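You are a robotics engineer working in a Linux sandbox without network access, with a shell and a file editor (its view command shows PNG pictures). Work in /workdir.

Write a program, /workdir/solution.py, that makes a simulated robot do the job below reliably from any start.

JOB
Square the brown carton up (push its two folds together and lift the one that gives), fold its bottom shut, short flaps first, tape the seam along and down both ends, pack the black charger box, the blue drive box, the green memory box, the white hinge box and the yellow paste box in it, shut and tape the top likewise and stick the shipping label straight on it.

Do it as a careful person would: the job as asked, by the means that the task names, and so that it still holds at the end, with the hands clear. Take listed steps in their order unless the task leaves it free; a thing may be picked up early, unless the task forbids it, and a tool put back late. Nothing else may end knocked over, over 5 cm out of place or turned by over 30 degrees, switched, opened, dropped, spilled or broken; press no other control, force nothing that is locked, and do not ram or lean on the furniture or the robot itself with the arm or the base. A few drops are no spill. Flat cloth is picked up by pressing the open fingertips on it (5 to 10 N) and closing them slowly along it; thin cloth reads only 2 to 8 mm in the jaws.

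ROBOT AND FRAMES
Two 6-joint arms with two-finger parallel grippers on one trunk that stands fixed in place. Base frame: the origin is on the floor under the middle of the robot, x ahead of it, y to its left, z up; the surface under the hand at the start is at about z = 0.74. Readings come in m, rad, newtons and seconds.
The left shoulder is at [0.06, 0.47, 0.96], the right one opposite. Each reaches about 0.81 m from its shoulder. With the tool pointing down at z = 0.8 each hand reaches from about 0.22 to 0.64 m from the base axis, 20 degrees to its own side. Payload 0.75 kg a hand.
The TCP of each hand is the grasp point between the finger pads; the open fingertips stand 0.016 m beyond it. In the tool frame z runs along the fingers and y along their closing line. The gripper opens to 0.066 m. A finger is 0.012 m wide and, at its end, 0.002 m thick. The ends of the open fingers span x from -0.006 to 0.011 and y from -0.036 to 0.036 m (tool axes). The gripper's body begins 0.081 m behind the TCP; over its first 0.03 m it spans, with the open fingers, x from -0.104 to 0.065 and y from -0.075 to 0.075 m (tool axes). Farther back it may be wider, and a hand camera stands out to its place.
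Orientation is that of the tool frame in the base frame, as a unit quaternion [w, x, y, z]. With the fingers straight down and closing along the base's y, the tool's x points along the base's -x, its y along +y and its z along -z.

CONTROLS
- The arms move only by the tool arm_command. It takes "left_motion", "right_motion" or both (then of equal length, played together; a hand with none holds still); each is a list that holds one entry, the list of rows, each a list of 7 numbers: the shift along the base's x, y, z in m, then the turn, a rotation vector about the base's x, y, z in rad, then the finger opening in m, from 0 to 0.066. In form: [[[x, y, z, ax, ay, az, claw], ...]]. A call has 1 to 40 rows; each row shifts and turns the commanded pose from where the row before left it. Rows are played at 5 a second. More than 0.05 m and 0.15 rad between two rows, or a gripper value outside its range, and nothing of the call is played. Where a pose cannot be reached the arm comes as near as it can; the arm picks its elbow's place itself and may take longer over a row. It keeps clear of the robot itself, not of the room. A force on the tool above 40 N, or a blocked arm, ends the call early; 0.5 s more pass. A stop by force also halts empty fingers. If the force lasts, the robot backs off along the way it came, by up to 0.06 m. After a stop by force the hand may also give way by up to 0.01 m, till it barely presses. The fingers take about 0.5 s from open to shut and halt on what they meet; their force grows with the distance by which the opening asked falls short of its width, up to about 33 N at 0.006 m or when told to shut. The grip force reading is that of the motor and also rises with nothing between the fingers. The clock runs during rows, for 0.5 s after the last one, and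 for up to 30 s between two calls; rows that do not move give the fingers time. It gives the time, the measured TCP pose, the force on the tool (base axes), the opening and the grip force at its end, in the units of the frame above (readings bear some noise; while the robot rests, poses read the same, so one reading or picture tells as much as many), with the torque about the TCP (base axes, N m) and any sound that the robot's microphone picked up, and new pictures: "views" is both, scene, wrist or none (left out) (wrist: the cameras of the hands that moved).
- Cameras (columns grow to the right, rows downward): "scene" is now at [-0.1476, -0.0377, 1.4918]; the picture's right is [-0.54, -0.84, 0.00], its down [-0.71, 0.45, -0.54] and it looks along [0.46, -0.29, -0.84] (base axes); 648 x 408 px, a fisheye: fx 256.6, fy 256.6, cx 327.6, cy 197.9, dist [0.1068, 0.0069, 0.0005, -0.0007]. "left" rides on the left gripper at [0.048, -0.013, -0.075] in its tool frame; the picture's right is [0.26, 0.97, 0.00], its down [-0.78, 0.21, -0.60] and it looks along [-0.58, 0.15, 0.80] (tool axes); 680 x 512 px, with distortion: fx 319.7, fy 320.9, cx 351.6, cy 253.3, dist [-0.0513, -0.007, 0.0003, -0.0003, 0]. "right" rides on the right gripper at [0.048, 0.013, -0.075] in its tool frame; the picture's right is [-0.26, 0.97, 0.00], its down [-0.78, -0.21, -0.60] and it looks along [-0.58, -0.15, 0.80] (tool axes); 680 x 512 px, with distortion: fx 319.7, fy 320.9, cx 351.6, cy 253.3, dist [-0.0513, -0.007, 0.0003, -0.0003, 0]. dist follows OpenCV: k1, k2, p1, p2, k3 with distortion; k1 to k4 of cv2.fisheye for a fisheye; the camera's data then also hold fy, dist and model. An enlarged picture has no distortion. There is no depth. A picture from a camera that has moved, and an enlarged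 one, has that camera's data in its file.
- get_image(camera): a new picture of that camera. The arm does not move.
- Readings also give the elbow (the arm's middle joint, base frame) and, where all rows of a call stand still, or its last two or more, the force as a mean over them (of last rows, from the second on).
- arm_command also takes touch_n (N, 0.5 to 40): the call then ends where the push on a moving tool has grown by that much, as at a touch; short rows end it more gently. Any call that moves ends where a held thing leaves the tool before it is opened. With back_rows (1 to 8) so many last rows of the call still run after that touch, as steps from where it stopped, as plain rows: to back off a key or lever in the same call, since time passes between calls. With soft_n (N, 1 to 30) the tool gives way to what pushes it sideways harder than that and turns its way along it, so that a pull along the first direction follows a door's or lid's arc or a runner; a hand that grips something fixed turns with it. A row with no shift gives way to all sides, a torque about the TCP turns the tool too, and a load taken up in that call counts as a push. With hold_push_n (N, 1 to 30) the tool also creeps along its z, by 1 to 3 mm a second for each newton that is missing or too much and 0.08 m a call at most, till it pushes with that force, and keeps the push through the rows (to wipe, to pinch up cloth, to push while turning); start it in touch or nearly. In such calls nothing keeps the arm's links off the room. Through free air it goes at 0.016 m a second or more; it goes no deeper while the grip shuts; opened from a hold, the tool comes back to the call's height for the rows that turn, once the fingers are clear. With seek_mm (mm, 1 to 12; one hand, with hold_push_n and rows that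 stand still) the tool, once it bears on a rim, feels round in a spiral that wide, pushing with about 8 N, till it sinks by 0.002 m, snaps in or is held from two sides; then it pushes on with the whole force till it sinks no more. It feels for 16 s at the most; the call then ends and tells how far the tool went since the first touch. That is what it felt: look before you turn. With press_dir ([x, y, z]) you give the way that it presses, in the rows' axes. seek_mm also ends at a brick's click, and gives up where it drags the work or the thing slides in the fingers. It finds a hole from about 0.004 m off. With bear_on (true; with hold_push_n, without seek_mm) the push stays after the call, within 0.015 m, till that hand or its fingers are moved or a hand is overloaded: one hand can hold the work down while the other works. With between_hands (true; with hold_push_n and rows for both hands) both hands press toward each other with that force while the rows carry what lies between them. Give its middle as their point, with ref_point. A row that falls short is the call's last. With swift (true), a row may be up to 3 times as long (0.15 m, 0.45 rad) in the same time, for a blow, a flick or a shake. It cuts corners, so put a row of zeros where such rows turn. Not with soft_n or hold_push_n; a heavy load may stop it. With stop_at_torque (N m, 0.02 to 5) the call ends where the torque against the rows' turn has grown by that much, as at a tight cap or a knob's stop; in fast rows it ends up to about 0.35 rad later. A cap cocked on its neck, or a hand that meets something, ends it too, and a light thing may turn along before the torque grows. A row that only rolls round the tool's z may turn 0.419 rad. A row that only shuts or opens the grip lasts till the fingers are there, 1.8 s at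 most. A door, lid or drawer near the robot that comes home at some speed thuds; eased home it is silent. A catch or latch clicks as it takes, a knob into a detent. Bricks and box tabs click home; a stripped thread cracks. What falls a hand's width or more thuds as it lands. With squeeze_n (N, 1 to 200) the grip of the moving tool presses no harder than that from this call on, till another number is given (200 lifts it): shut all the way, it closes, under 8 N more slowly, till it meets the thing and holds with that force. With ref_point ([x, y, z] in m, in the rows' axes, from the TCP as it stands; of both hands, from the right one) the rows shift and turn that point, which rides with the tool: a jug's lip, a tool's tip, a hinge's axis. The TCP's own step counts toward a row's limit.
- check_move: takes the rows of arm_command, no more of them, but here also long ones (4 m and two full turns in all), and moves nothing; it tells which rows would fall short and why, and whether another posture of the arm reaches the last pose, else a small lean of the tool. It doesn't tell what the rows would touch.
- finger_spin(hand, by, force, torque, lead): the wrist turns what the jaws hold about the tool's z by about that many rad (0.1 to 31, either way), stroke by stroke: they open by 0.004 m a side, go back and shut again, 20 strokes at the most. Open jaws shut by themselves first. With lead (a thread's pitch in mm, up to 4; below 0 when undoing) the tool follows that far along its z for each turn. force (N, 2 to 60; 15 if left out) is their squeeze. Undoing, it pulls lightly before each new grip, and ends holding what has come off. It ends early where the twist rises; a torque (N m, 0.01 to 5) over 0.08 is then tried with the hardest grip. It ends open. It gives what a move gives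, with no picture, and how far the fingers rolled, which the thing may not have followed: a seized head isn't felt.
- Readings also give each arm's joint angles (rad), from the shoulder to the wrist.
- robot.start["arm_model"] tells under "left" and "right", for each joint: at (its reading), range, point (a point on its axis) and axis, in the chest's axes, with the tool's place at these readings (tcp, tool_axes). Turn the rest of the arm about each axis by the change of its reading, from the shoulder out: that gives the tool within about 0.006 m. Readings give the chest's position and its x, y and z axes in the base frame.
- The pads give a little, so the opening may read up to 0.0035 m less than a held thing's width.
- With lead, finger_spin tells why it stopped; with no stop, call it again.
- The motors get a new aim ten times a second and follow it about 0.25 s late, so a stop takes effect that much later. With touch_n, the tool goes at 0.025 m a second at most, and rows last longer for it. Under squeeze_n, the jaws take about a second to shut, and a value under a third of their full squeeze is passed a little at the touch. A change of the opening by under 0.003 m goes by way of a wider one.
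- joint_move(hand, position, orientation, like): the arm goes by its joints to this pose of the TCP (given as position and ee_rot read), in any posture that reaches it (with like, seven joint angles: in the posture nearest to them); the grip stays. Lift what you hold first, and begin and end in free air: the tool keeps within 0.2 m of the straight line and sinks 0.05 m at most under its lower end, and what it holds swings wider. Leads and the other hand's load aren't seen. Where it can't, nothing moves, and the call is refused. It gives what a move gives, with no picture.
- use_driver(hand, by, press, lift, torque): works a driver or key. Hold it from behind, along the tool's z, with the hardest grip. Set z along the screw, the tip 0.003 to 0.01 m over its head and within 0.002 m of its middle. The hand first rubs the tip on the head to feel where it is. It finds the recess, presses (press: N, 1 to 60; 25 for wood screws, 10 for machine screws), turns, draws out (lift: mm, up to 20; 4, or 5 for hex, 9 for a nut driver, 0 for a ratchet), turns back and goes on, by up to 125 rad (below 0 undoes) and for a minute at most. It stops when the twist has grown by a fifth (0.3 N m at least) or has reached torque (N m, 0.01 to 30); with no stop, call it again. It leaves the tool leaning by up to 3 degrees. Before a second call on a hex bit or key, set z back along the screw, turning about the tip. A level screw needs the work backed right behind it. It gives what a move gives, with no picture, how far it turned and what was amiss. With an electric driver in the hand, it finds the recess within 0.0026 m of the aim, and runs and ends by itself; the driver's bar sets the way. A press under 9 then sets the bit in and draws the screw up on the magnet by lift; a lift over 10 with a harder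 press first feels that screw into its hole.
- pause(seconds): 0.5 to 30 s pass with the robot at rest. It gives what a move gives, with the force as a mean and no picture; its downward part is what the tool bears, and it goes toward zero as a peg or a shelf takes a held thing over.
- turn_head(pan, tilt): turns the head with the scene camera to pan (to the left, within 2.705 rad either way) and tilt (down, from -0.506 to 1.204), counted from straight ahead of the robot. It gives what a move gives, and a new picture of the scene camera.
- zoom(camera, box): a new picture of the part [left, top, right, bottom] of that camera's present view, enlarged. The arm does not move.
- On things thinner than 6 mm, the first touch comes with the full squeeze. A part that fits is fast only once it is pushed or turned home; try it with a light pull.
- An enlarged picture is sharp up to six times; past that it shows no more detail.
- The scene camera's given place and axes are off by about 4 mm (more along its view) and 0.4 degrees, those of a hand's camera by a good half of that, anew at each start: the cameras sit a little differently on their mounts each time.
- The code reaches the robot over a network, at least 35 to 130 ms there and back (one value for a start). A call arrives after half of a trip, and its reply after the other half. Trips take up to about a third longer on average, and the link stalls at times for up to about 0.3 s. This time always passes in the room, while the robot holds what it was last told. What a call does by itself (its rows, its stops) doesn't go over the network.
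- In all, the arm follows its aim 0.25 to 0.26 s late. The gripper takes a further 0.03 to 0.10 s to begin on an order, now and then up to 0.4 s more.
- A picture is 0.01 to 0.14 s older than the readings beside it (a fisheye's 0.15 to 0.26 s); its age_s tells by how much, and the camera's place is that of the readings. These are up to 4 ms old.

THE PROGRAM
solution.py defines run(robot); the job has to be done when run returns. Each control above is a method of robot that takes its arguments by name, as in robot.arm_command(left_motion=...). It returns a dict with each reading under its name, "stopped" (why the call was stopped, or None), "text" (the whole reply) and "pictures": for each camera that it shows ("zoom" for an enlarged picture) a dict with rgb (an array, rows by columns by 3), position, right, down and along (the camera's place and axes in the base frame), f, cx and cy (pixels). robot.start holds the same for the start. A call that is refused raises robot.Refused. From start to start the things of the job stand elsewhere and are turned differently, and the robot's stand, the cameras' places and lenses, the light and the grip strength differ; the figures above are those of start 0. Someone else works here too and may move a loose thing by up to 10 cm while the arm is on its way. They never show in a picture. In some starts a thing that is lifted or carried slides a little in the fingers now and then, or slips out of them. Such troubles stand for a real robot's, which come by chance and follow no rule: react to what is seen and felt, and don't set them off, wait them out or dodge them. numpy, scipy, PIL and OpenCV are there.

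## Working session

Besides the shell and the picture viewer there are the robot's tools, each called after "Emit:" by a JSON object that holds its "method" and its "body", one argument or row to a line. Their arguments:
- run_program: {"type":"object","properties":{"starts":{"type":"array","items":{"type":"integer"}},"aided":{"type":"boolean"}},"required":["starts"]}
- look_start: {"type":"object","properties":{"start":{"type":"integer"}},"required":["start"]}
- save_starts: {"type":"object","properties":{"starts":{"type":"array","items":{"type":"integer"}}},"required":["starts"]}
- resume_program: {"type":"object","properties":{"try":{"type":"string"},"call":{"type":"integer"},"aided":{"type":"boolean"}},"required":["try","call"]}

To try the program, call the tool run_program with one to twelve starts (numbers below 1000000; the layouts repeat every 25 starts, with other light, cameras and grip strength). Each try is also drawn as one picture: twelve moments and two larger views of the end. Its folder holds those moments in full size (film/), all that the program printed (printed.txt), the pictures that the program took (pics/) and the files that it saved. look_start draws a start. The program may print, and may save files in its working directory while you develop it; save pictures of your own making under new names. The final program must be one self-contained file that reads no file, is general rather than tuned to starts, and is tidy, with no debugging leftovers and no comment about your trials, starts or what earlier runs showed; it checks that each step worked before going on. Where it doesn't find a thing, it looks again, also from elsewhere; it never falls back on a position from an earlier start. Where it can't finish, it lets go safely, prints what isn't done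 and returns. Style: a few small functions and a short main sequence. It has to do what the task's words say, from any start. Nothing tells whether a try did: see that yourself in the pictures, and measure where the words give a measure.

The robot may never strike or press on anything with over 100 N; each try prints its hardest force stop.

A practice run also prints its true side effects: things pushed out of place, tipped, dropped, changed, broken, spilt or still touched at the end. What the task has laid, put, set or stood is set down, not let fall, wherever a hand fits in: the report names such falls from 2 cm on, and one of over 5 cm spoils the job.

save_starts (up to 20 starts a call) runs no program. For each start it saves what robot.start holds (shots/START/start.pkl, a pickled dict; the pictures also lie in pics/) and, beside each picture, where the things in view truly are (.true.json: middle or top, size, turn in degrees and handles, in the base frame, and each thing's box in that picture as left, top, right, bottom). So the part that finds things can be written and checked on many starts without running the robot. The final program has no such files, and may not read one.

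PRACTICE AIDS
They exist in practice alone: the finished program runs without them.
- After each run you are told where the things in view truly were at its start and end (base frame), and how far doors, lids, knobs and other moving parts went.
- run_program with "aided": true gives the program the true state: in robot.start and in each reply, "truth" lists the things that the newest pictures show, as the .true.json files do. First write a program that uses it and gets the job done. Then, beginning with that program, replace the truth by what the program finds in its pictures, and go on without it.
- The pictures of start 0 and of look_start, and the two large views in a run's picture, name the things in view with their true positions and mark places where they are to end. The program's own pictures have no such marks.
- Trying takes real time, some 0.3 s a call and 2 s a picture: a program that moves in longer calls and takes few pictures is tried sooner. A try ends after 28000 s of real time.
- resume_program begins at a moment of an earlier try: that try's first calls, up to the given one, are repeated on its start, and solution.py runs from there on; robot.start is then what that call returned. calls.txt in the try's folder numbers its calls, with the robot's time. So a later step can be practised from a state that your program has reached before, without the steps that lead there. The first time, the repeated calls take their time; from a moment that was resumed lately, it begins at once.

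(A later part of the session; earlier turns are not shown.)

```bash
cd /workdir; cat src/10_geometry.py src/20_robot.py
```

```text
import collections
import contextlib
import dataclasses
import itertools

import cv2
import numpy as np
from scipy import ndimage, optimize, sparse, spatial
from scipy.spatial.transform import Rotation

cv2.setNumThreads(1)

DEG = np.pi / 180
X, Y, Z = np.eye(3)
TABLE = 0.74
OPEN = 0.066
TIP = 0.016
HANDS = ("left", "right")


class Failed(Exception):
    """A step could not be done."""


# ---------------------------------------------------------------- geometry

def unit(v):
    v = np.asarray(v, float)
    return v / np.linalg.norm(v, axis=-1, keepdims=True)


def turn(vector):
    """Rotation matrices of rotation vectors."""
    vector = np.array(vector, float)
    return Rotation.from_rotvec(vector.reshape(-1, 3)).as_matrix().reshape(vector.shape + (3,))


def turn_vector(matrix):
    return Rotation.from_matrix(np.array(matrix).reshape(-1, 3, 3)).as_rotvec().reshape(matrix.shape[:-1])


def pose(position=(0, 0, 0), rotation=np.eye(3)):
    result = np.zeros(np.broadcast_shapes(np.shape(position)[:-1], rotation.shape[:-2]) + (4, 4))
    result[..., :3, :3], result[..., :3, 3], result[..., 3, 3] = rotation, position, 1
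    return result


def level(x, y, z, angle):
    """An upright frame, turned by an angle."""
    return pose([x, y, z], turn(angle * Z))


def inverse(frame):
    return pose(-frame[:3, :3].T @ frame[:3, 3], frame[:3, :3].T)


def place(frame, points):
    """Points given in a frame, or in each of many, in that frame's parent."""
    moved = np.asarray(points, float) @ frame[..., :3, :3].swapaxes(-1, -2)
    return moved + (frame[..., None, :3, 3] if np.ndim(points) > 1 else frame[..., :3, 3])


def shifted(frame, shift):
    return pose(frame[:3, 3] + shift, frame[:3, :3])


def turned(frame, vector, about):
    rotation = turn(vector)
    return pose(about + rotation @ (frame[:3, 3] - about), rotation @ frame[:3, :3])


def gap(a, b):
    """Shift and turn that lead from pose a to pose b."""
    return np.concatenate([b[..., :3, 3] - a[..., :3, 3], turn_vector(b[..., :3, :3] @ a[..., :3, :3].swapaxes(-1, -2))], -1)


def nudged(frame, step):
    return pose(frame[..., :3, 3] + step[..., :3], turn(step[..., 3:]) @ frame[..., :3, :3])


def aim(along, closing):
    """Tool axes with the fingers along one direction, closing as nearly as can be along another."""
    z = unit(along)
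    x = unit(np.cross(closing, z))
    return np.c_[x, np.cross(z, x), z]


def fingertips(point, axes, aside=0.0):
    """The tool pose with the fingers' end at a point, or that place on its end which lies so far along the closing line."""
    return pose(point - axes @ [0, aside, TIP], axes)


def heading(angle):
    return np.array([np.cos(angle), np.sin(angle), 0.0])


def bearing(v):
    return np.arctan2(v[..., 1], v[..., 0])


def wrap(angle, period=2 * np.pi):
    return (angle + period / 2) % period - period / 2


def lattice(low, high, counts):
    """Points that fill a box evenly."""
    return np.array(list(itertools.product(*map(np.linspace, low, high, counts))))


def block(centre, half):
    """Corners of a box."""
    return lattice(np.subtract(centre, half), np.add(centre, half), (2, 2, 2))


class Solid:
    """A box with its frame at its middle."""

    def __init__(self, frame, half):
        self.frame, self.half = frame, np.array(half, float)

    @property
    def middle(self):
        return self.frame[:3, 3]

    @property
    def corners(self):
        return place(self.frame, block(0, self.half))

    def distance(self, points):
        beyond = np.abs(place(inverse(self.frame), points)) - self.half
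        return np.linalg.norm(np.maximum(beyond, 0), axis=-1) + np.minimum(beyond.max(-1), 0)


class View:
    """A picture with its lens and its camera's pose."""

    def __init__(self, picture):
        self.rgb = np.ascontiguousarray(picture["rgb"])
        self.model = picture.get("model")
        self.dist = np.array(picture["dist"], float) if self.model else np.zeros(5)
        self.focal = np.array([picture["f"], picture.get("fy", picture["f"])], float)
        self.centre = np.array([picture["cx"], picture["cy"]], float)
        axes = Rotation.from_matrix(np.c_[picture["right"], picture["down"], picture["along"]])
        self.told = pose(picture["position"], axes.as_matrix())
        self.pose = self.told

    @property
    def eye(self):
        return self.pose[:3, 3]

    def pixels(self, points):
        local = place(inverse(self.pose), points)
        flat = local[..., :2] / np.maximum(local[..., 2:], 1e-3)
        r2, k = (flat ** 2).sum(-1, keepdims=True) + 1e-12, self.dist
        if self.model == "fisheye":
            a = np.arctan(np.sqrt(r2))
            flat = flat * a * (1 + k[0] * a ** 2 + k[1] * a ** 4 + k[2] * a ** 6 + k[3] * a ** 8) / np.sqrt(r2)
        else:
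            r2 = np.minimum(r2, 3.0)
            flat = flat * (1 + k[0] * r2 + k[1] * r2 ** 2)
        return flat * self.focal + self.centre

    def slopes(self, pixels):
        """Undistorted picture coordinates at unit depth."""
        flat = ((np.asarray(pixels, float) - self.centre) / self.focal).reshape(-1, 1, 2)
        undo = cv2.fisheye.undistortPoints if self.model == "fisheye" else cv2.undistortPoints
        return undo(flat, np.eye(3), self.dist).reshape(np.shape(pixels))

    def rays(self, pixels):
        flat = self.slopes(pixels)
        return unit(np.concatenate([flat, np.ones_like(flat[..., :1])], -1) @ self.pose[:3, :3].T)

    def at_height(self, pixels, height):
        rays = self.rays(pixels)
        return self.eye + rays * (height - self.eye[2]) / rays[..., 2:]

    def shows(self, points, margin=2):
        pixels = self.pixels(points)
        inside = (pixels > margin) & (pixels < np.array(self.rgb.shape[1::-1]) - 1 - margin)
        return inside.all(-1) & (place(inverse(self.pose), points)[..., 2] > 0.02)

    def sample(self, points, image=None):
        """The picture's values at a two-dimensional array of points."""
        pixels = self.pixels(points).astype(np.float32)
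        return cv2.remap(self.rgb if image is None else image, pixels, None, cv2.INTER_LINEAR)


# ---------------------------------------------------------------- arms and cameras

JOINTS = [0, 1, 3, 4, 5, 6]
UPPER_ARM, FOREARM, HAND = np.array([0.0595, 0, 0.3]), 0.3, 0.2
LINK_MASSES = (0.8, 0.6, 0.9)
# Spread of an arm's errors: joint offsets, sag of shoulder and elbow, its mount, two links' lengths, the camera's seat.
ARM_ERRORS = np.r_[np.array([1.5, 1.5, 1.5, 3, 3, 3, 0.15, 0.15, 0.5]) * DEG, [0.0015] * 3, 0.5 * DEG, 0.5 * DEG, 0.0015, 0.0015,
                   [0.0025] * 3, [0.25 * DEG] * 3]
AS_READ = 0 * ARM_ERRORS
HEAD_ERRORS = np.r_[0.003, 0.003, 0.005, [0.35 * DEG] * 3]
# How far a joint gives per N m, and how far friction holds it back, idle and per N m.
GIVE = np.array([14.5, 3.0, 2.7, 11.0, 8.0, 25.0]) / 1000
DRAG = np.array([[4.2, 2.0, 5.8, 1.8, 1.2, 4.5], [0.0, 1.5, 0.6, 0.0, 0.0, 0.0]]) / 1000
# Points on the gripper's rail, its two cameras, its motor and one finger, in the tool frame.
GRIPPER = np.vstack([lattice([-0.033, -0.077, -0.098], [0.028, 0.077, -0.078], (3, 7, 2)),
                     lattice([0.042, -0.024, -0.094], [0.063, 0.024, -0.074], (2, 3, 2)),
                     [[x, y, z] for y in (-0.027, 0, 0.027) for x, z in
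                      ((-0.108, -0.097), (-0.117, -0.119), (-0.075, -0.139), (-0.07, -0.112), (-0.042, -0.132))],
                     lattice([-0.028, -0.03, -0.19], [0.028, 0.03, -0.135], (2, 3, 3))])
FINGER = np.vstack([lattice([-w, 0, z], [w, t, z], (2, 2, 1)) for w, t, z in
                    ((0.006, 0.002, TIP), (0.011, 0.007, 0), (0.017, 0.013, -0.02), (0.027, 0.021, -0.048))])

Aim = collections.namedtuple("Aim", "pose opening push", defaults=(None, None, None))
Plan = collections.namedtuple("Plan", "score arm choice run postures opening")


class Arm:
    """One arm's kinematics, its calibration and what it was last told."""

    def __init__(self, name, start):
        model = start["arm_model"][name]
        self.name = name
        self.side = 1 if name == "left" else -1
        self.limits = np.array(model["range"])[JOINTS].T
        self.shoulder = np.array(model["point"][1]) + start["chest position"]
        self.errors = AS_READ
        self.read(start)
        self.carry()
        self.opening, self.push = OPEN, np.zeros(3)
        self.command, self.goal, self.plan, self.trend = self.reading, self.pose, self.joints, np.zeros(6)

    def read(self, reply):
        w, x, y, z = reply[self.name + "_ee_rot"]
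        self.reading = pose(reply[self.name + "_position"], Rotation.from_quat([x, y, z, w]).as_matrix())
        self.joints = self.solve(self.reading, np.array(reply[self.name + "_joint angles"])[JOINTS])[0]
        self.width = reply[self.name + "_width"]
        self.force = np.array(reply[self.name + "_force"])

    def carry(self, points=np.zeros((0, 3)), weight=0.0, middle=0 * Z, contact=TIP * Z):
        """Note what the hand holds: its outline, its weight and where it bears on the work, in the tool frame."""
        self.carried, self.load, self.contact = points, (weight, middle), contact

    def build(self, errors):
        """The shoulder's frame, the upper arm and the forearm's length."""
        return pose(self.shoulder + errors[9:12], turn([*errors[12:14], 0])), UPPER_ARM + errors[14] * Z, FOREARM + errors[15]

    def chain(self, joints, errors=AS_READ):
        """Tool pose, and each joint's point and axis, at these angles."""
        roll = -self.side * Z
        own_axes = np.array([roll, Y, Y, roll, Y, roll])
        turns = turn(own_axes * joints[..., None])
        mount, upper_arm, forearm = self.build(errors)
        rotation, point, points, axes = mount[:3, :3], mount[:3, 3] + 0 * joints[..., :3], [], []
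        for k, link in enumerate((0 * Z, upper_arm, forearm * Z, 0 * Z, 0 * Z, HAND * Z)):
            rotation = rotation @ turns[..., k, :, :]
            points.append(point)
            axes.append(rotation @ own_axes[k])
            point = point + rotation @ link
        return pose(point, rotation), np.stack(points, -2), np.stack(axes, -2)

    def solve(self, target, near, errors=AS_READ):
        """The joint angles for a tool pose that are nearest to the given ones, and how much reach is to spare."""
        mount, upper_arm, forearm = self.build(errors)
        target = inverse(mount) @ target
        wrist = place(target, -HAND * Z)
        reach, swing = np.linalg.norm(wrist, axis=-1), bearing(wrist)
        upper, offset = np.linalg.norm(upper_arm), np.arctan2(upper_arm[0], upper_arm[2])
        bend = np.arccos(np.clip((reach ** 2 - upper ** 2 - forearm ** 2) / (2 * upper * forearm), -1, 1))
        lean = np.arccos(wrist[..., 2] / reach) - np.arctan2(forearm * np.sin(bend), upper + forearm * np.cos(bend))
        rest = turn(-Y * (lean + bend)[..., None]) @ turn(-Z * swing[..., None]) @ target[..., :3, :3]
        joints = np.stack([-self.side * swing, lean - offset, bend + offset, -self.side * bearing(rest[..., 2]),
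                           np.arccos(np.clip(rest[..., 2, 2], -1, 1)),
                           -self.side * np.arctan2(rest[..., 2, 1], -rest[..., 2, 0])], -1)
        one, other = wrap(joints - near), wrap(flipped(joints) - near)
        return near + np.where((one ** 2 - other ** 2).sum(-1, keepdims=True) < 0, one, other), upper + forearm - reach

    def weight(self, joints):
        """The torque of the arm's own weight on each joint."""
        tool, points, axes = self.chain(joints)
        centres = [points[..., 1:3, :].mean(-2), points[..., 2:4, :].mean(-2), place(tool, -0.11 * Z)]
        return sum(-9.81 * mass * np.cross(axes, centre[..., None, :] - points)[..., 2] * (np.arange(6) <= last)
                   for mass, centre, last in zip(LINK_MASSES, centres, (1, 2, 5)))

    def twist(self, joints, errors):
        """How far each joint truly stands from its reading."""
        sag = (self.weight(joints) - [0, 6, 3, 0, 0, 0]) * [0, errors[6], errors[7], 0, 0, 0]
        return errors[:6] + sag + joints * [0, errors[8], 0, 0, 0, 0]

    def true_pose(self, joints, errors=None):
        errors = self.errors if errors is None else errors
        return self.chain(joints + self.twist(joints, errors), errors)[0]

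    @property
    def pose(self):
        return self.true_pose(self.joints)

    def camera_pose(self, view, errors):
        return self.true_pose(view.joints, errors) @ view.seat @ pose(errors[16:19], turn(errors[19:]))

    def posture(self, target, near):
        """The joint readings with which the tool truly is at the target, and how much reach is to spare."""
        actual, spare = self.solve(target, near + self.errors[:6], self.errors)
        return actual - self.twist(actual - self.errors[:6], self.errors), spare

    def follow(self, runs, onward):
        """The postures along runs of poses, for each way to begin them, and each one's least margin in rad."""
        first = wrap(self.posture(runs[:, 0], self.plan)[0])
        postures, margin = [first[None] if onward else np.array([first, wrap(flipped(first))])], np.inf
        for targets in runs.swapaxes(0, 1):
            joints, spare = self.posture(targets, postures[-1])
            inside = np.minimum(joints - self.limits[0], self.limits[1] - joints).min(-1)
            steady = 0.8 - np.abs(joints - postures[-1]).max(-1)
            bent = joints[..., 4] * np.sign(postures[0][..., 4]) - 0.1
            margin = np.minimum(margin, np.min([inside, 15 * spare - 0.05 + 0 * inside, steady, bent], axis=0))
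            postures.append(joints)
        return np.stack(postures[1:], -2), margin

    def outline(self, joints, opening):
        """Points along the links, on the gripper's body, and on the fingers and their load."""
        tool, points, _ = self.chain(joints + self.errors[:6], self.errors)
        links = np.concatenate([np.linspace(points[..., 1, :], points[..., 2, :], 6, axis=-2)[..., 2:, :],
                                np.linspace(points[..., 2, :], points[..., 3, :], 9, axis=-2)[..., 1:, :]], -2)
        finger = FINGER + opening / 2 * Y
        ends = place(tool, np.vstack([finger, finger * [1, -1, 1], self.carried]))
        return links.reshape(-1, 3), place(tool, GRIPPER).reshape(-1, 3), ends.reshape(-1, 3)

    def row(self, aim):
        """The next row toward an aim, allowing for calibration, sag, friction and the wanted push."""
        joints, _ = self.posture(aim.pose, self.plan)
        self.trend = np.clip(self.trend + (joints - self.plan) / 0.002, -1, 1)
        tool, points, axes = self.chain(joints)
        torque = self.weight(joints)
        for force, point in ((-self.load[0] * Z, self.load[1]), (-aim.push, self.contact)):
            torque += (axes * np.cross(place(tool, point) - points, force)).sum(1)
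        lead = self.trend * (DRAG[0] + DRAG[1] * np.abs(torque)) - GIVE * torque
        step = gap(self.command, self.chain(joints + lead)[0])
        step /= max(1, np.linalg.norm(step[:3]) / 0.049, np.linalg.norm(step[3:]) / 0.148)
        self.command, self.plan = nudged(self.command, step), joints
        self.goal, self.opening, self.push = aim
        return np.r_[step, np.clip(aim.opening, 0, OPEN)].tolist()


def flipped(joints):
    """The other posture of the wrist that gives the same tool pose."""
    return joints * [1, 1, 1, 1, -1, 1] + [0, 0, 0, np.pi, 0, np.pi]


def as_aim(target):
    return target if isinstance(target, Aim) else Aim(target)


def densified(runs):
    """Runs of poses with so many put between that no step is long."""
    steps = gap(runs[:, :-1], runs[:, 1:])
    lengths = np.maximum(np.linalg.norm(steps[..., :3], axis=-1) / 0.04, np.linalg.norm(steps[..., 3:], axis=-1) / 0.2)
    between = [nudged(runs[:, k], steps[:, k] * share) for k, length in enumerate(lengths.max(0))
               for share in np.linspace(0, 1, int(length) + 2)[1:]]
    return np.stack([runs[:, 0]] + between, 1)


def thinned(aims, begin):
    """Those of a path's aims that lie about a row apart."""
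    kept = []
    for aim, following in zip(aims, aims[1:]):
        step = gap(kept[-1].pose if kept else begin, following.pose)
        if np.linalg.norm(step[:3]) > 0.048 or np.linalg.norm(step[3:]) > 0.144:
            kept.append(aim)
    return kept + aims[-1:]


def displaced(plan, change):
    """The plan with its run moved along with the thing that it works on."""
    return plan._replace(run=[aim._replace(pose=change @ aim.pose) for aim in plan.run])


def sound(plans, enough=0.12):
    return all(plan.score > enough for plan in plans)


def first_sound(options, plans_for, enough=0.3):
    """The first option whose plans all have enough to spare, or else the one whose worst plan is best."""
    best = (0, None)
    for option in options:
        worst = np.inf
        for plan in plans_for(option):
            worst = min(worst, plan.score)
            if worst <= best[0]:
                break
        best = max(best, (worst, option), key=lambda entry: entry[0])
        if worst >= enough:
            break
    if best[1] is None:
        raise Failed("the arms have no room for it")
    return best[1]


class Rig:
    """The robot, moved and read in true coordinates, and the solids that it knows of."""

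    def __init__(self, robot):
        self.robot = robot
        self.left, self.right = (Arm(name, robot.start) for name in HANDS)
        self.arms = (self.left, self.right)
        self.head_errors = np.zeros(6)
        self.heard = ""
        self.world = {"table": Solid(pose([0.6, 0, TABLE - 0.05]), [0.5, 1.5, 0.05]),
                      "trunk": Solid(pose([-0.1, 0, 0.6]), [0.275, 0.65, 0.24]),
                      "mast": Solid(pose([-0.25, 0, 1.2]), [0.12, 0.12, 0.5])}

    def other(self, arm):
        return self.right if arm is self.left else self.left

    def call(self, control, **arguments):
        reply = getattr(self.robot, control)(**arguments)
        self.heard += "".join(line for line in reply["text"].splitlines() if line.startswith("heard"))
        if "left_position" in reply:
            for arm in self.arms:
                arm.read(reply)
        return reply

    def move(self, paths, speed=0.2, spin=0.6, rest=1, **options):
        """Play {arm: [pose or Aim, ...]} together."""
        tracks = {arm: [Aim(arm.goal, arm.opening, arm.push)] for arm in paths}
        for stage in zip(*paths.values()):
            begins = [track[-1] for track in tracks.values()]
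            ends = [Aim(*(old if new is None else new for old, new in zip(begin, as_aim(end)))) for begin, end in zip(begins, stage)]
            gaps = [gap(begin.pose, end.pose) for begin, end in zip(begins, ends)]
            seconds = max(max(np.linalg.norm(g[:3]) / speed, np.linalg.norm(g[3:]) / spin,
                              np.linalg.norm(end.push - begin.push) / 15) for g, begin, end in zip(gaps, begins, ends))
            count = max(1, int(np.ceil(5 * seconds - 0.05)))
            for track, begin, end, g in zip(tracks.values(), begins, ends, gaps):
                track += [Aim(nudged(begin.pose, g * s), *(a + (b - a) * s for a, b in zip(begin[1:], end[1:])))
                          for s in np.arange(1, count + 1) / count]
        tracks = {arm: track[1:] + track[-1:] * rest for arm, track in tracks.items()}
        total = len(next(iter(tracks.values())))
        for part in np.array_split(np.arange(total), -(-total // 40)):
            motions = {arm.name + "_motion": [[arm.row(track[k]) for k in part]] for arm, track in tracks.items()}
            reply = self.call("arm_command", **motions, **options)
            if reply["stopped"] or "out of reach" in reply["text"]:
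                for arm in paths:
                    self.sync(arm)
                raise Failed(f"a move was cut short ({reply['stopped'] or 'out of reach'})")

    def sync(self, arm):
        """Tell the arm to stay where it is, so that the robot's commanded pose is the one kept here."""
        arm.command, arm.plan, arm.trend = arm.reading, arm.joints, np.zeros(6)
        arm.row(Aim(arm.pose, arm.opening, np.zeros(3)))
        x, y, z, w = Rotation.from_matrix(arm.command[:3, :3]).as_quat()
        self.call("joint_move", hand=arm.name, position=arm.command[:3, 3].tolist(), orientation=[w, x, y, z],
                  like=np.insert(arm.joints, 2, 0).tolist())

    def grip(self, arm, opening, **options):
        self.move({arm: [Aim(opening=opening)]}, rest=3, **options)

    @contextlib.contextmanager
    def supposing(self, changes):
        """Plan for a while as if these solids were in the world; None takes one out."""
        kept = self.world
        self.world = {name: solid for name, solid in {**kept, **changes}.items() if solid}
        try:
            yield
        finally:
            self.world = kept

    def room(self, points, ignore=()):
        """How far each point is from the nearest solid."""
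        return np.min([solid.distance(points) for name, solid in self.world.items() if name not in ignore], axis=0)

    def clearance(self, arm, postures, opening, touch=(), beside=None):
        """How far the arm keeps from the other arm and from all solids, but for those that its fingers may touch."""
        other = self.other(arm)
        links, body, ends = arm.outline(postures, opening)
        theirs = other.outline(*((beside.postures, beside.opening) if beside else (other.plan, other.opening)))
        gaps = [self.room(links).min() - 0.04, self.room(body).min(), self.room(ends, touch).min()]
        for points, radius in ((theirs[0], 0.045), (np.vstack(theirs[1:]), 0.008)):
            tree = spatial.cKDTree(points)
            gaps += [tree.query(mine, distance_upper_bound=0.14)[0].min() - radius - own
                     for mine, own in ((links, 0.04), (np.vstack([body, ends]), 0))]
        return min(gaps)

    def plan(self, arm, make, opening, touch=(), beside=None, onward=False, **choices):
        """Of the runs that make gives for all choices, each listed best first, the one with the most to spare."""
        ranks = list(itertools.product(*(range(len(values)) for values in choices.values())))
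        picks = [{name: values[k] for (name, values), k in zip(choices.items(), rank)} for rank in ranks]
        runs = [[as_aim(target) for target in make(**pick)] for pick in picks]
        poses = np.array([[arm.goal] * onward + [aim.pose for aim in run if aim.pose is not None] for run in runs])
        postures, margins = arm.follow(densified(poses), onward)
        cost = 0.05 * np.array([sum(rank) for rank in ranks]) + 0.04 * np.abs(postures[:, :, 0] - arm.plan).max(-1)
        merit = lambda spare, cost: np.where(spare < 0, spare - cost / 100, np.minimum(spare, 1) / (1 + cost))
        hopes, best = merit(margins / 0.25, cost), Plan(-np.inf, *[None] * 5)
        for wrist, k in zip(*np.unravel_index(np.argsort(-hopes, axis=None), hopes.shape)):
            if hopes[wrist, k] <= best.score or hopes[wrist, k] < 0 and best.arm:
                break
            spare = min(margins[wrist, k] / 0.25, self.clearance(arm, postures[wrist, k], opening, touch, beside) / 0.025)
            if merit(spare, cost[wrist, k]) > best.score:
                best = Plan(float(merit(spare, cost[wrist, k])), arm, picks[k], runs[k], postures[wrist, k], opening)
        note("plan", make.__qualname__, arm.name, best.score, best.choice)
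        return best

    def find_way(self, arm, goal, opening):
        """Postures that lead to the goal clear of everything, by way of one or two others if need be."""
        chance, best = np.random.default_rng(0), (-np.inf, None)
        clear = lambda postures: self.clearance(arm, np.array(postures), max(opening, arm.opening))
        wanted = min(0.025, clear([arm.plan, goal]) - 0.003)
        for trial in range(400):
            shares = np.sort(chance.random(0 if trial == 0 else 1 + trial % 2))
            spread = min(1, 0.15 + trial / 100) * np.array([0.5, 0.4, 0.4, 0.6, 0.5, 0.5])
            stops = [np.clip(arm.plan + (goal - arm.plan) * share + spread * (chance.normal(size=6) - [0, 1, 0, 0, 0, 0]),
                             arm.limits[0] + 0.1, arm.limits[1] - 0.1) for share in shares]
            if stops and clear(stops) < 0.03:
                continue
            way = np.vstack([np.linspace(a, b, 2 + int(np.abs(b - a).max() / 0.08))[1:]
                             for a, b in zip([arm.plan] + stops, stops + [goal])])
            best = max(best, (clear(way), way), key=lambda entry: entry[0])
            if best[0] >= wanted:
                break
        note("way", arm.name, trial, best[0], wanted)
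        if best[0] < wanted - 0.015:
            raise Failed(f"the {arm.name} arm finds no clear way")
        return best[1]

    def travel(self, arm, goal, opening):
        """Bring the arm through free air to a posture."""
        way = [Aim(target, opening) for target in arm.true_pose(self.find_way(arm, goal, opening))]
        self.move({arm: thinned(way, arm.goal)}, speed=0.24, spin=0.72)

    def enter(self, *plans):
        """Bring the arms to where their plans begin."""
        for plan in plans:
            if plan.score < 0:
                raise Failed(f"the {plan.arm.name} arm cannot get at its work")
        for plan in plans:
            self.travel(plan.arm, plan.postures[0], plan.opening if not len(plan.arm.carried) else plan.arm.opening)

    def play(self, plans, part, **options):
        """Play a slice of the plans' runs together."""
        self.move({plan.arm: plan.run[part] for plan in plans}, **options)

    def look(self, arm):
        """A picture of a hand's camera, at its true pose."""
        view = View(self.call("get_image", camera=arm.name)["pictures"][arm.name])
        view.arm, view.joints, view.seat = arm, arm.joints, inverse(arm.reading) @ view.told
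        view.pose = arm.camera_pose(view, arm.errors)
        return view

    def turn_head(self, pan, tilt):
        self.overview = View(self.call("turn_head", pan=pan, tilt=tilt)["pictures"]["scene"])
        return self.overview

    def survey(self, points):
        """An enlarged picture of the head's camera that holds these points, at its true pose."""
        pixels = self.overview.pixels(points).reshape(-1, 2)
        middle, half = (pixels.max(0) + pixels.min(0)) / 2, np.ptp(pixels, axis=0).max() / 2
        size = np.array(self.overview.rgb.shape[1::-1])
        box = np.r_[np.maximum(middle - half, 0), np.minimum(middle + half, size)]
        view = View(self.call("zoom", camera="scene", box=[int(v) for v in box])["pictures"]["zoom"])
        view.arm = None
        view.pose = view.told @ pose(self.head_errors[:3], turn(self.head_errors[3:]))
        return view
```

```bash
cd /workdir; cat src/30_calibrate.py src/40_things.py src/60_carton.py
```

```text
# ---------------------------------------------------------------- calibration

PARKED = np.array([-0.1, -0.35, 1.75, 0.0, 1.55, -0.1])
LOOKOUTS = np.array([[0.94, -0.2, 1.97, -0.29, 0.85, 0.66], [0.89, -0.19, 2.4, -1.22, 0.74, 0.26],
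                     [1.12, 0.06, 1.59, -0.66, 1.46, -0.99], [0.84, 0.7, 0.89, -0.47, 1.7, 0.22],
                     [0.9, 0.3, 1.4, 0.1, 1.0, 1.4], [0.53, -0.06, 2.3, 1.15, 0.55, -0.34],
                     [-0.25, -0.06, 2.25, 0.99, 1.17, -1.14], [-0.45, -0.54, 2.31, 0.84, 1.6, -0.82]])


def joint_path(arm, joints, steps=8):
    """Poses that lead the arm straight through its joint space to these angles."""
    return [arm.true_pose(q) for q in np.linspace(arm.plan, joints, steps + 1)[1:]]


def parked(arm):
    return Plan(1, arm, {}, [], PARKED[None], OPEN)


def park(rig, *arms):
    for arm in arms:
        rig.travel(arm, PARKED, OPEN)


def find_tracks(views):
    """Marks seen in several pictures: rows of (mark, picture), their slopes, and the marks' rough places."""
    sift, found = cv2.SIFT_create(nfeatures=900, contrastThreshold=0.02), []
    for view in views:
        grey = cv2.cvtColor(view.rgb, cv2.COLOR_RGB2GRAY)
        keys, codes = sift.detectAndCompute(grey, None)
        pixels = np.array([key.pt for key in keys]) - 0.25
        found.append((view.slopes(pixels), view.rays(pixels), np.sqrt(codes / codes.sum(1, keepdims=True))))
    first = np.cumsum([0] + [len(f[0]) for f in found])
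    links = []
    for i, j in itertools.combinations(range(len(views)), 2):
        if not (views[i].arm or views[j].arm):
            continue
        distance = 2 - 2 * found[i][2] @ found[j][2].T
        nearest = np.partition(distance, 1, axis=1)
        a = np.flatnonzero(nearest[:, 0] < 0.55 * nearest[:, 1])
        b = distance[a].argmin(1)
        normal = unit(np.cross(found[i][1][a], views[j].eye - views[i].eye))
        likely = np.abs((normal * found[j][1][b]).sum(1)) < 0.2
        likely &= np.linalg.norm(found[i][0][a] - found[j][0][b], axis=1) > 0.01
        a, b = a[likely], b[likely]
        if len(a) >= 12:
            _, good = cv2.findEssentialMat(found[i][0][a], found[j][0][b], np.eye(3), cv2.RANSAC, 0.99, 0.003, 300)
            if good is not None and good.sum() >= 10:
                links += list(np.c_[a + first[i], b + first[j]][good.ravel() > 0])
    graph = sparse.coo_matrix((np.ones(len(links)), np.transpose(links)), shape=(first[-1],) * 2)
    groups = sparse.csgraph.connected_components(graph, directed=False)[1]
    owner = np.repeat(np.arange(len(views)), np.diff(first))
    slopes, rays = (np.vstack([f[k] for f in found]) for k in (0, 1))
    eyes = np.array([view.eye for view in views])
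    rows, marks = [], []
    for group in np.flatnonzero(np.bincount(groups) >= 3):
        keys = np.flatnonzero(groups == group)
        across = np.eye(3) - rays[keys, :, None] * rays[keys, None, :]
        mark = np.linalg.lstsq(across.sum(0), np.einsum("nij,nj->i", across, eyes[owner[keys]]), rcond=None)[0]
        if len(set(owner[keys])) == len(keys) and 0.15 < mark[0] < 1 and 0.65 < mark[2] < 1.1:
            rows += [(len(marks), owner[key], key) for key in keys]
            marks.append(mark)
    rows = np.array(rows)
    return rows[:, :2], slopes[rows[:, 2]], np.array(marks)


def camera_poses(rig, views, errors):
    left, right, head = np.split(errors, [len(ARM_ERRORS), 2 * len(ARM_ERRORS)])
    return np.array([v.arm.camera_pose(v, left if v.arm.side > 0 else right) if v.arm
                     else v.told @ pose(head[:3], turn(head[3:])) for v in views])


def adjust_bundle(rig, views):
    """The errors of both arms and the head that make all pictures agree, and the share of marks that fit."""
    rows, slopes, marks = find_tracks(views)
    mark, owner = rows.T
    spread = np.r_[ARM_ERRORS, ARM_ERRORS, HEAD_ERRORS]
    focal = np.array([min(view.focal[0], 600) for view in views])[owner, None]
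    errors = np.zeros(len(spread))
    for count, tolerance in enumerate(np.r_[np.geomspace(30, 0.6, 10), [0.6] * 4]):
        cameras = camera_poses(rig, views, errors * spread)
        if count % 5 == 0:
            pull = np.array([[gap(a, b) / 0.01 for a, b in zip(cameras, camera_poses(rig, views, (errors + step) * spread))]
                             for step in 0.01 * np.eye(len(spread))]).transpose(1, 2, 0)
        offset, axes = marks[mark] - cameras[owner, :3, 3], cameras[owner, :3, :3]
        local = np.einsum("nij,ni->nj", axes, offset)
        miss = (local[:, :2] / local[:, 2:] - slopes) * focal
        weight = 1 / np.sqrt(1 + (miss ** 2).sum(1, keepdims=True) / tolerance ** 2)
        lens = np.concatenate([np.tile(np.eye(2), (len(mark), 1, 1)), -(local[:, :2] / local[:, 2:])[:, :, None]], 2)
        by_mark = lens @ axes.transpose(0, 2, 1) * (weight * focal / local[:, 2:])[:, :, None]
        by_error = np.concatenate([-by_mark, np.cross(by_mark, offset[:, None])], 2) @ pull[owner]
        both = np.concatenate([by_mark, by_error, (miss * weight)[:, :, None]], 2)
        sums = np.zeros((len(marks), 3, both.shape[2]))
        np.add.at(sums, mark, by_mark.transpose(0, 2, 1) @ both)
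        solved = np.linalg.solve(sums[:, :, :3] + 10 * np.eye(3), sums[:, :, 3:])
        flat = both[:, :, 3:].reshape(2 * len(mark), -1)
        system = flat.T @ flat - np.einsum("nij,nik->jk", sums[:, :, 3:], solved)
        step = -np.linalg.solve(system[:-1, :-1] + np.eye(len(spread)), system[:-1, -1] + errors)
        errors += step
        marks -= solved[:, :, -1] + solved[:, :, :-1] @ step
    fits = np.linalg.norm(miss, axis=1) < 1.5
    note("bundle", len(marks), np.bincount(owner[fits], minlength=len(views)), np.median(np.linalg.norm(miss, axis=1)), errors,
         np.sqrt(np.diag(np.linalg.inv(system[:-1, :-1] + np.eye(len(spread))))))
    return errors * spread, fits.mean()


def calibrate(rig):
    """Learn how far the arms and the head truly stand from their readings."""
    rig.move({arm: [shifted(arm.goal, max(0, 1.0 - arm.goal[2, 3]) * Z)] for arm in rig.arms})
    for arm in rig.arms:
        rig.sync(arm)
    views = []
    for left, right in zip(LOOKOUTS[::-1], LOOKOUTS):
        rig.move({rig.left: joint_path(rig.left, left), rig.right: joint_path(rig.right, right)},
                 speed=0.24, spin=0.7, rest=3)
        views += [rig.look(arm) for arm in rig.arms]
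    rig.move({arm: joint_path(arm, PARKED) for arm in rig.arms}, speed=0.24, spin=0.7)
    rig.turn_head(-0.1, 0.85)
    views += [rig.survey(block([x, y, 0.8], [0.1, 0.15, 0.06])) for x, y in
              ((0.7, -0.25), (0.7, 0.05), (0.65, 0.4), (0.45, 0.3), (0.48, 0.05))]
    keep("calibration", views)
    errors, share = adjust_bundle(rig, views)
    if share < 0.6:
        raise Failed("the cameras' pictures do not agree")
    rig.left.errors, rig.right.errors, rig.head_errors = np.split(errors, [len(ARM_ERRORS), 2 * len(ARM_ERRORS)])
    for arm in rig.arms:
        arm.goal = arm.true_pose(arm.plan)


# ---------------------------------------------------------------- the things of the job

CARD, FLAP = 0.0035, 0.091
LENGTH, BREADTH, DEPTH = 0.24, 0.18, 0.101
BODY = np.array([BREADTH / 2 + CARD, LENGTH / 2 + CARD, DEPTH / 2])
BOXES = {"blue drive box": (0.105, 0.052, 0.022), "green memory box": (0.095, 0.042, 0.019),
         "black charger box": (0.1, 0.055, 0.036), "white hinge box": (0.085, 0.05, 0.028),
         "yellow paste box": (0.11, 0.032, 0.022)}
LABEL, FEEDER = np.array([0.12, 0.091]), np.array([0.118, 0.12, 0.075])
# The tape gun as it lies on its side, x from handle to roller: the middles and sizes of its parts.
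ROLLER, ROLLER_RADIUS = np.array([0.139, -0.052, 0.029]), 0.0125
ROLL, ROLL_RADIUS = np.array([0.035, 0.009, 0.029]), 0.055
HANDLE, HANDLE_HALF = np.array([-0.087, -0.016, 0.029]), np.array([0.065, 0.011, 0.017])
GUN_WEIGHT = 4.5


@dataclasses.dataclass
class Carton:
    """The squared carton: the spot under its middle (y along it, to the left), how often it has been tumbled,
    how high its upper flaps stand, and whether its inside counts as room."""

    spot: np.ndarray
    tumbles: int = 0
    flaps: float = FLAP
    hollow: bool = False

    def but(self, **changes):
        return dataclasses.replace(self, **changes)

    @property
    def middle(self):
        """The level frame at its middle; the first tumble brings the bottom up, the third the top."""
        return shifted(self.spot, (BODY[0], BODY[2] + FLAP, BODY[0], BODY[2] + CARD)[self.tumbles] * Z)

    @property
    def body(self):
        """The frame at its middle, with z toward its bottom."""
        return self.middle @ pose(0 * Z, turn((self.tumbles - 1) * np.pi / 2 * Y))

    @property
    def lid(self):
        """The level frame between the hinges of the upper long flaps."""
        return shifted(self.middle, BODY[2] * Z)

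    @property
    def solid(self):
        bottom, top = ((FLAP, FLAP), (self.flaps, FLAP), (CARD, FLAP), (CARD, self.flaps))[self.tumbles]
        return Solid(self.body @ pose((bottom - top) / 2 * Z), BODY + (bottom + top) / 2 * Z)

    def distance(self, points):
        if self.hollow:
            local = place(inverse(self.lid), points)
            sideways = (np.abs(local[..., :2]) - BODY[:2] + CARD).max(-1)
            return np.hypot(sideways, np.maximum(local[..., 2] - FLAP + 0.025, 0))
        return self.solid.distance(points)


class Gun:
    """The tape gun where it lies."""

    def __init__(self, frame):
        self.frame = frame

    def distance(self, points):
        local = place(inverse(self.frame), points)
        rounds = [np.maximum(np.linalg.norm((local - middle)[..., :2], axis=-1) - radius, local[..., 2] - 0.06)
                  for middle, radius in ((ROLL, ROLL_RADIUS), (ROLLER - [0.015, -0.008, 0], 0.03))]
        return np.min(rounds + [Solid(pose(HANDLE), HANDLE_HALF).distance(local)], axis=0)


def ring(middle, radius, count=12):
    """Points round a level circle."""
    angles = np.arange(count) * 2 * np.pi / count
    return middle + radius * np.c_[np.cos(angles), np.sin(angles), 0 * angles]


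GUN_OUTLINE = np.vstack([ring(middle + side * 0.027 * Z, radius, count) for side in (-1, 1) for middle, radius, count in
                         ((ROLL, ROLL_RADIUS, 12), (ROLLER, ROLLER_RADIUS, 6))] + [lattice(HANDLE - HANDLE_HALF, HANDLE + HANDLE_HALF, (5, 2, 2))])


# ---------------------------------------------------------------- squaring, tumbling and folding the carton

def slanted(tilt, toward, closing):
    """Tool axes that point down, and by so many degrees toward a level direction."""
    return aim(np.sin(tilt * DEG) * toward - np.cos(tilt * DEG) * Z, closing)


def at_left_fold(flat, tilt, swing, roll, along, out=0.0, up=0.0012):
    axes = turn(swing * DEG * Z) @ slanted(tilt, -Y, roll * Y)
    return flat @ fingertips([along, LENGTH / 2 + out, up], axes, roll * 0.002)


def at_right_fold(flat, tilt, swing, roll, along, angle=2, out=0.0, up=0.0):
    """The pose with one finger on the right fold, the wall under it raised to an angle."""
    wall, normal = turn(-angle * DEG * X) @ -Y, turn(-angle * DEG * X) @ Z
    inset = np.interp(angle, [30, 90], [0, 1]) * (CARD * normal + np.interp(angle, [90, 135], [0.004, 0.009]) * wall)
    point = [along, -LENGTH / 2, 0.0027 + up] + (BREADTH + out) * wall - inset
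    return flat @ fingertips(point, turn(swing * DEG * Z) @ slanted(tilt, Y, roll * Y), -roll * 0.015)


def plan_squaring(rig, flat):
    """Where along the folds, and how, both hands can bear on them."""
    def left_run(**grasp):
        return [at_left_fold(flat, **grasp, out=out, up=up) for out, up in ((0.02, 0.09), (0.01, 0.012), (0, 0.002))]

    def right_run(**grasp):
        return ([at_right_fold(flat, **grasp, out=0.007, up=up) for up in (0.09, 0)]
                + [at_right_fold(flat, **grasp, angle=angle) for angle in (2, 45, 90, 135)])

    options = []
    for along in (0, -0.02, 0.02, -0.035):
        common = dict(touch=("table", "carton"), roll=(1, -1), along=(along,), swing=(0, 12, -12, 24, -24))
        options.append([rig.plan(rig.left, left_run, 0.004, tilt=(36, 42, 30), **common),
                        rig.plan(rig.right, right_run, 0.03, tilt=(22, 17), **common)])
    return max(options, key=lambda plans: min(plan.score for plan in plans) - 3 * abs(plans[0].choice["along"]))


def feel_surface(rig, poses):
    """Touch what lies under each hand at these poses; tell how much higher than reckoned it is."""
    rig.move({arm: [shifted(low, 0.012 * Z)] for arm, low in poses.items()}, rest=0)
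    rig.move({arm: [shifted(low, -0.011 * Z)] for arm, low in poses.items()}, speed=0.03, rest=3)
    return [arm.pose[2, 3] - low[2, 3] for arm, low in poses.items()]


def raise_fold(rig, flat, plans, slide):
    """Push the two folds together, lift the right one till the walls stand, and slide the tube to the right."""
    left, right = (plan.choice for plan in plans)
    rig.enter(*plans)
    lifts = feel_surface(rig, {rig.left: at_left_fold(flat, **left, out=0.01, up=0),
                             rig.right: at_right_fold(flat, **right, out=0.007, up=-0.009)})

    def stage(angle, slid=0.0):
        frame, wall = flat @ pose(-slid * Y), turn(-angle * DEG * X) @ -Y
        push = -np.interp(angle, [15, 40], [16, 12]) * wall + 4 * min(angle / 52, 1) * np.cross(wall, X)
        counter = -push[1] * np.interp(angle, [50, 80], [1, 0.3]) * Y
        return (Aim(at_left_fold(shifted(frame, lifts[0] * Z), **left), None, flat[:3, :3] @ counter),
                Aim(at_right_fold(shifted(frame, lifts[1] * Z), **right, angle=angle), None, flat[:3, :3] @ push))

    rig.move({arm: [shifted(arm.goal, (aim.pose - arm.goal)[2, 3] * Z), aim.pose, aim] for arm, aim in zip(rig.arms, stage(2))},
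             speed=0.03, rest=2)
    rig.move(dict(zip(rig.arms, zip(*(stage(angle) for angle in range(5, 81, 5))))), speed=0.07, rest=2)
    return flat @ pose(-slide * Y)


def set_creases(rig, flat, grasp, begin, seconds):
    """Fold the tube well past square and hold it there, so that it springs back to square."""
    def stage(angle, force, out=0.0):
        push = force * (np.interp(angle, [90, 125], [0.35, 0]) * Y - Z)
        return Aim(at_right_fold(flat, **grasp, angle=angle, out=out), None, flat[:3, :3] @ push)

    rig.move({rig.right: [stage(angle, 11) for angle in np.linspace(begin, 135, 11)]}, speed=0.1)
    rig.call("pause", seconds=seconds)
    rig.move({rig.right: [stage(angle, 4) for angle in range(130, 89, -5)] + [stage(84, 0), stage(78, 0, 0.035)]}, speed=0.12)


def square_up(rig, flat):
    plans = plan_squaring(rig, flat)
    flat = raise_fold(rig, flat, plans, 0.0)
    rig.move({rig.left: [Aim(at_left_fold(flat, **plans[0].choice, out=out, up=up), None, 0 * Z)
                         for out, up in ((0.005, 0.004), (0.03, 0.1), (0.16, 0.2))]})
    set_creases(rig, flat, plans[1].choice, 85, 16)
    rig.world["carton"] = Carton(flat)
    return rig.world["carton"]


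def plan_clasp(rig, carton, spot, quarters):
    """Both hands' runs that clasp the carton by its end walls and bring it to a spot, with a quarter turn or none.

    The left hand's open fingers turn it; the right hand's shut fingers are its pivot."""
    begin, end = carton.middle, Carton(spot, carton.tumbles + quarters).middle
    above = [shifted(frame, quarters * (TABLE + 0.215 - frame[2, 3]) * Z) for frame in (begin, end)]
    # Each stage: where the carton's middle is, how far it has turned, the squeeze, and how far off the fingers are.
    stages = ([(shifted(begin, 0.04 * Z), 0, 0, 0.045), (begin, 0, 0, 0.02), (begin, 0, 1, 0), (begin, 0, 7, 0)]
              + [(nudged(above[0], gap(*above) * share), share, 7, 0) for share in np.linspace(0, 1, 7)]
              + [(shifted(end, quarters * 0.02 * Z), 1, 7, 0), (end, 1, 7, 0), (end, 1, 0, 0), (end, 1, 0, 0.025),
                 (shifted(end, 0.04 * Z), 1, 0, 0.04)])
    grasp = (0.02 * Z, 0 * Z, 0.02 * Z, -0.015 * X)[carton.tumbles]

    def clasp(side, axes):
        spins = [turn((share if quarters else 1) * np.pi / 2 * Y) for _, share, _, _ in stages]
        return [Aim(frame @ fingertips(spin @ grasp + side * (BODY[1] + off) * Y, axes(spin)), None, -side * force * frame[:3, 1])
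                for (frame, _, force, off), spin in zip(stages, spins)]

    def pivot(lean, round_):
        return clasp(-1, lambda spin: turn(round_ * DEG * Y) @ slanted(90 - lean, Y, -X))

    def turner(lean):
        return clasp(1, lambda spin: spin @ aim(X * np.sin(lean * DEG) - Y * np.cos(lean * DEG), Z))

    with rig.supposing({"carton": None}):
        right = rig.plan(rig.right, pivot, 0.0, lean=(35, 43, 25), round_=(-45, -20, -70, 0))
        return [right, rig.plan(rig.left, turner, 0.06, beside=right, lean=(25, 33, 15, 42, 5, -10))]


def move_carton(rig, carton, spot, quarters):
    plans = plan_clasp(rig, carton, spot, quarters)
    rig.enter(*plans)
    for part, speed in ((np.s_[1:2], 0.15), (np.s_[2:4], 0.04), (np.s_[4:-4], 0.06 + 0.08 * quarters),
                        (np.s_[-4:-2], 0.04), (np.s_[-2:], 0.1)):
        rig.play(plans, part, speed=speed)
    carton.spot, carton.tumbles, carton.flaps = spot, carton.tumbles + quarters, FLAP


def on_flap(hinge, outward, angle, reach, off=0.0):
    """A point on the outer face of a flap that is folded by an angle, and that face's normal."""
    along = Z * np.cos(angle * DEG) - outward * np.sin(angle * DEG)
    normal = outward * np.cos(angle * DEG) + Z * np.sin(angle * DEG)
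    return hinge + reach * along + (CARD + off) * normal, normal


def plan_pair(rig, carton, run, opening, **choices):
    """Plans for both hands on the carton's flaps, the right one first."""
    plan = parked(rig.left)
    for arm in rig.arms[::-1]:
        with rig.supposing({"carton": carton}):
            plan = rig.plan(arm, lambda **choice: run(arm, **choice), opening, touch=("carton",), beside=plan, **choices)
        yield plan


def plan_short_flaps(rig, carton):
    """The open jaws straddle the end walls, and fold the short flaps so far in that they spring back to level."""
    lid = carton.lid

    def run(arm, tilt, lean, roll):
        outward = arm.side * Y
        axes = slanted(tilt, -outward, roll * outward) @ turn(lean * DEG * Y)

        def at(fold, force, off=0.0):
            point, normal = on_flap(outward * LENGTH / 2 - CARD * Z, outward, fold, 0.05, off + 0.002 * (fold < 60))
            return Aim(lid @ fingertips(point, axes, -roll * OPEN / 2), None, -force * lid[:3, :3] @ normal)

        return ([shifted(at(0, 0, 0.04).pose, 0.03 * Z), at(0, 0, 0.012)]
                + [at(fold, np.interp(fold, [0, 30, 150], [0, 2, 6.5])) for fold in np.linspace(0, 149, 11)]
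                + [at(fold, force) for fold, force in ((125, 3), (105, 1), (85, 0))] + [at(85, 0).pose @ pose(-0.15 * Z)])

    return plan_pair(rig, carton.but(flaps=-0.09), run, OPEN, tilt=(24, 28), lean=(0, 12, -12), roll=(1, -1))


def fold_short_flaps(rig, carton, seconds):
    plans = list(plan_short_flaps(rig, carton))
    rig.enter(*plans)
    rig.play(plans, np.s_[1:2])
    rig.play(plans, np.s_[2:-4], speed=0.05)
    rig.call("pause", seconds=seconds)
    snap(rig, "short", block(carton.lid[:3, 3], [0.14, 0.16, 0.1]))
    rig.play(plans, np.s_[-4:], speed=0.08)


def plan_long_flaps(rig, carton):
    """Both long flaps are folded down at once, the left hand on the far one."""
    lid = carton.lid

    def run(arm, tilt, swing):
        outward = arm.side * X
        toward = heading(swing * DEG - (np.pi / 2 + 0.35 if arm is rig.left else 0))
        axes = slanted(tilt, toward, np.cross(Z, toward))

        def at(fold, force, off=0.0):
            point, normal = on_flap(outward * BREADTH / 2 + 0.075 * Y, outward, fold, 0.068, off + 0.003)
            return Aim(lid @ fingertips(point, axes), None, -force * lid[:3, :3] @ normal)

        return ([shifted(at(0, 0, 0.025).pose, 0.04 * Z), at(0, 0, 0.012)]
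                + [at(fold, fold / 13) for fold in range(0, 91, 15)] + [at(70, 2), at(50, 0), at(45, 0, 0.01).pose @ pose(-0.07 * Z)])

    return plan_pair(rig, carton.but(flaps=0.0), run, 0.0, tilt=(42, 35, 52, 62), swing=(0, 20, -20, 40))


def fold_long_flaps(rig, carton):
    """They spring back half way."""
    plans = list(plan_long_flaps(rig, carton))
    rig.enter(*plans)
    rig.play(plans, np.s_[1:2])
    rig.play(plans, np.s_[2:-3], speed=0.05)
    rig.call("pause", seconds=8)
    snap(rig, "long", block(carton.lid[:3, 3], [0.14, 0.16, 0.1]))
    rig.play(plans, np.s_[-3:], speed=0.08)
    carton.flaps = 0.06
```

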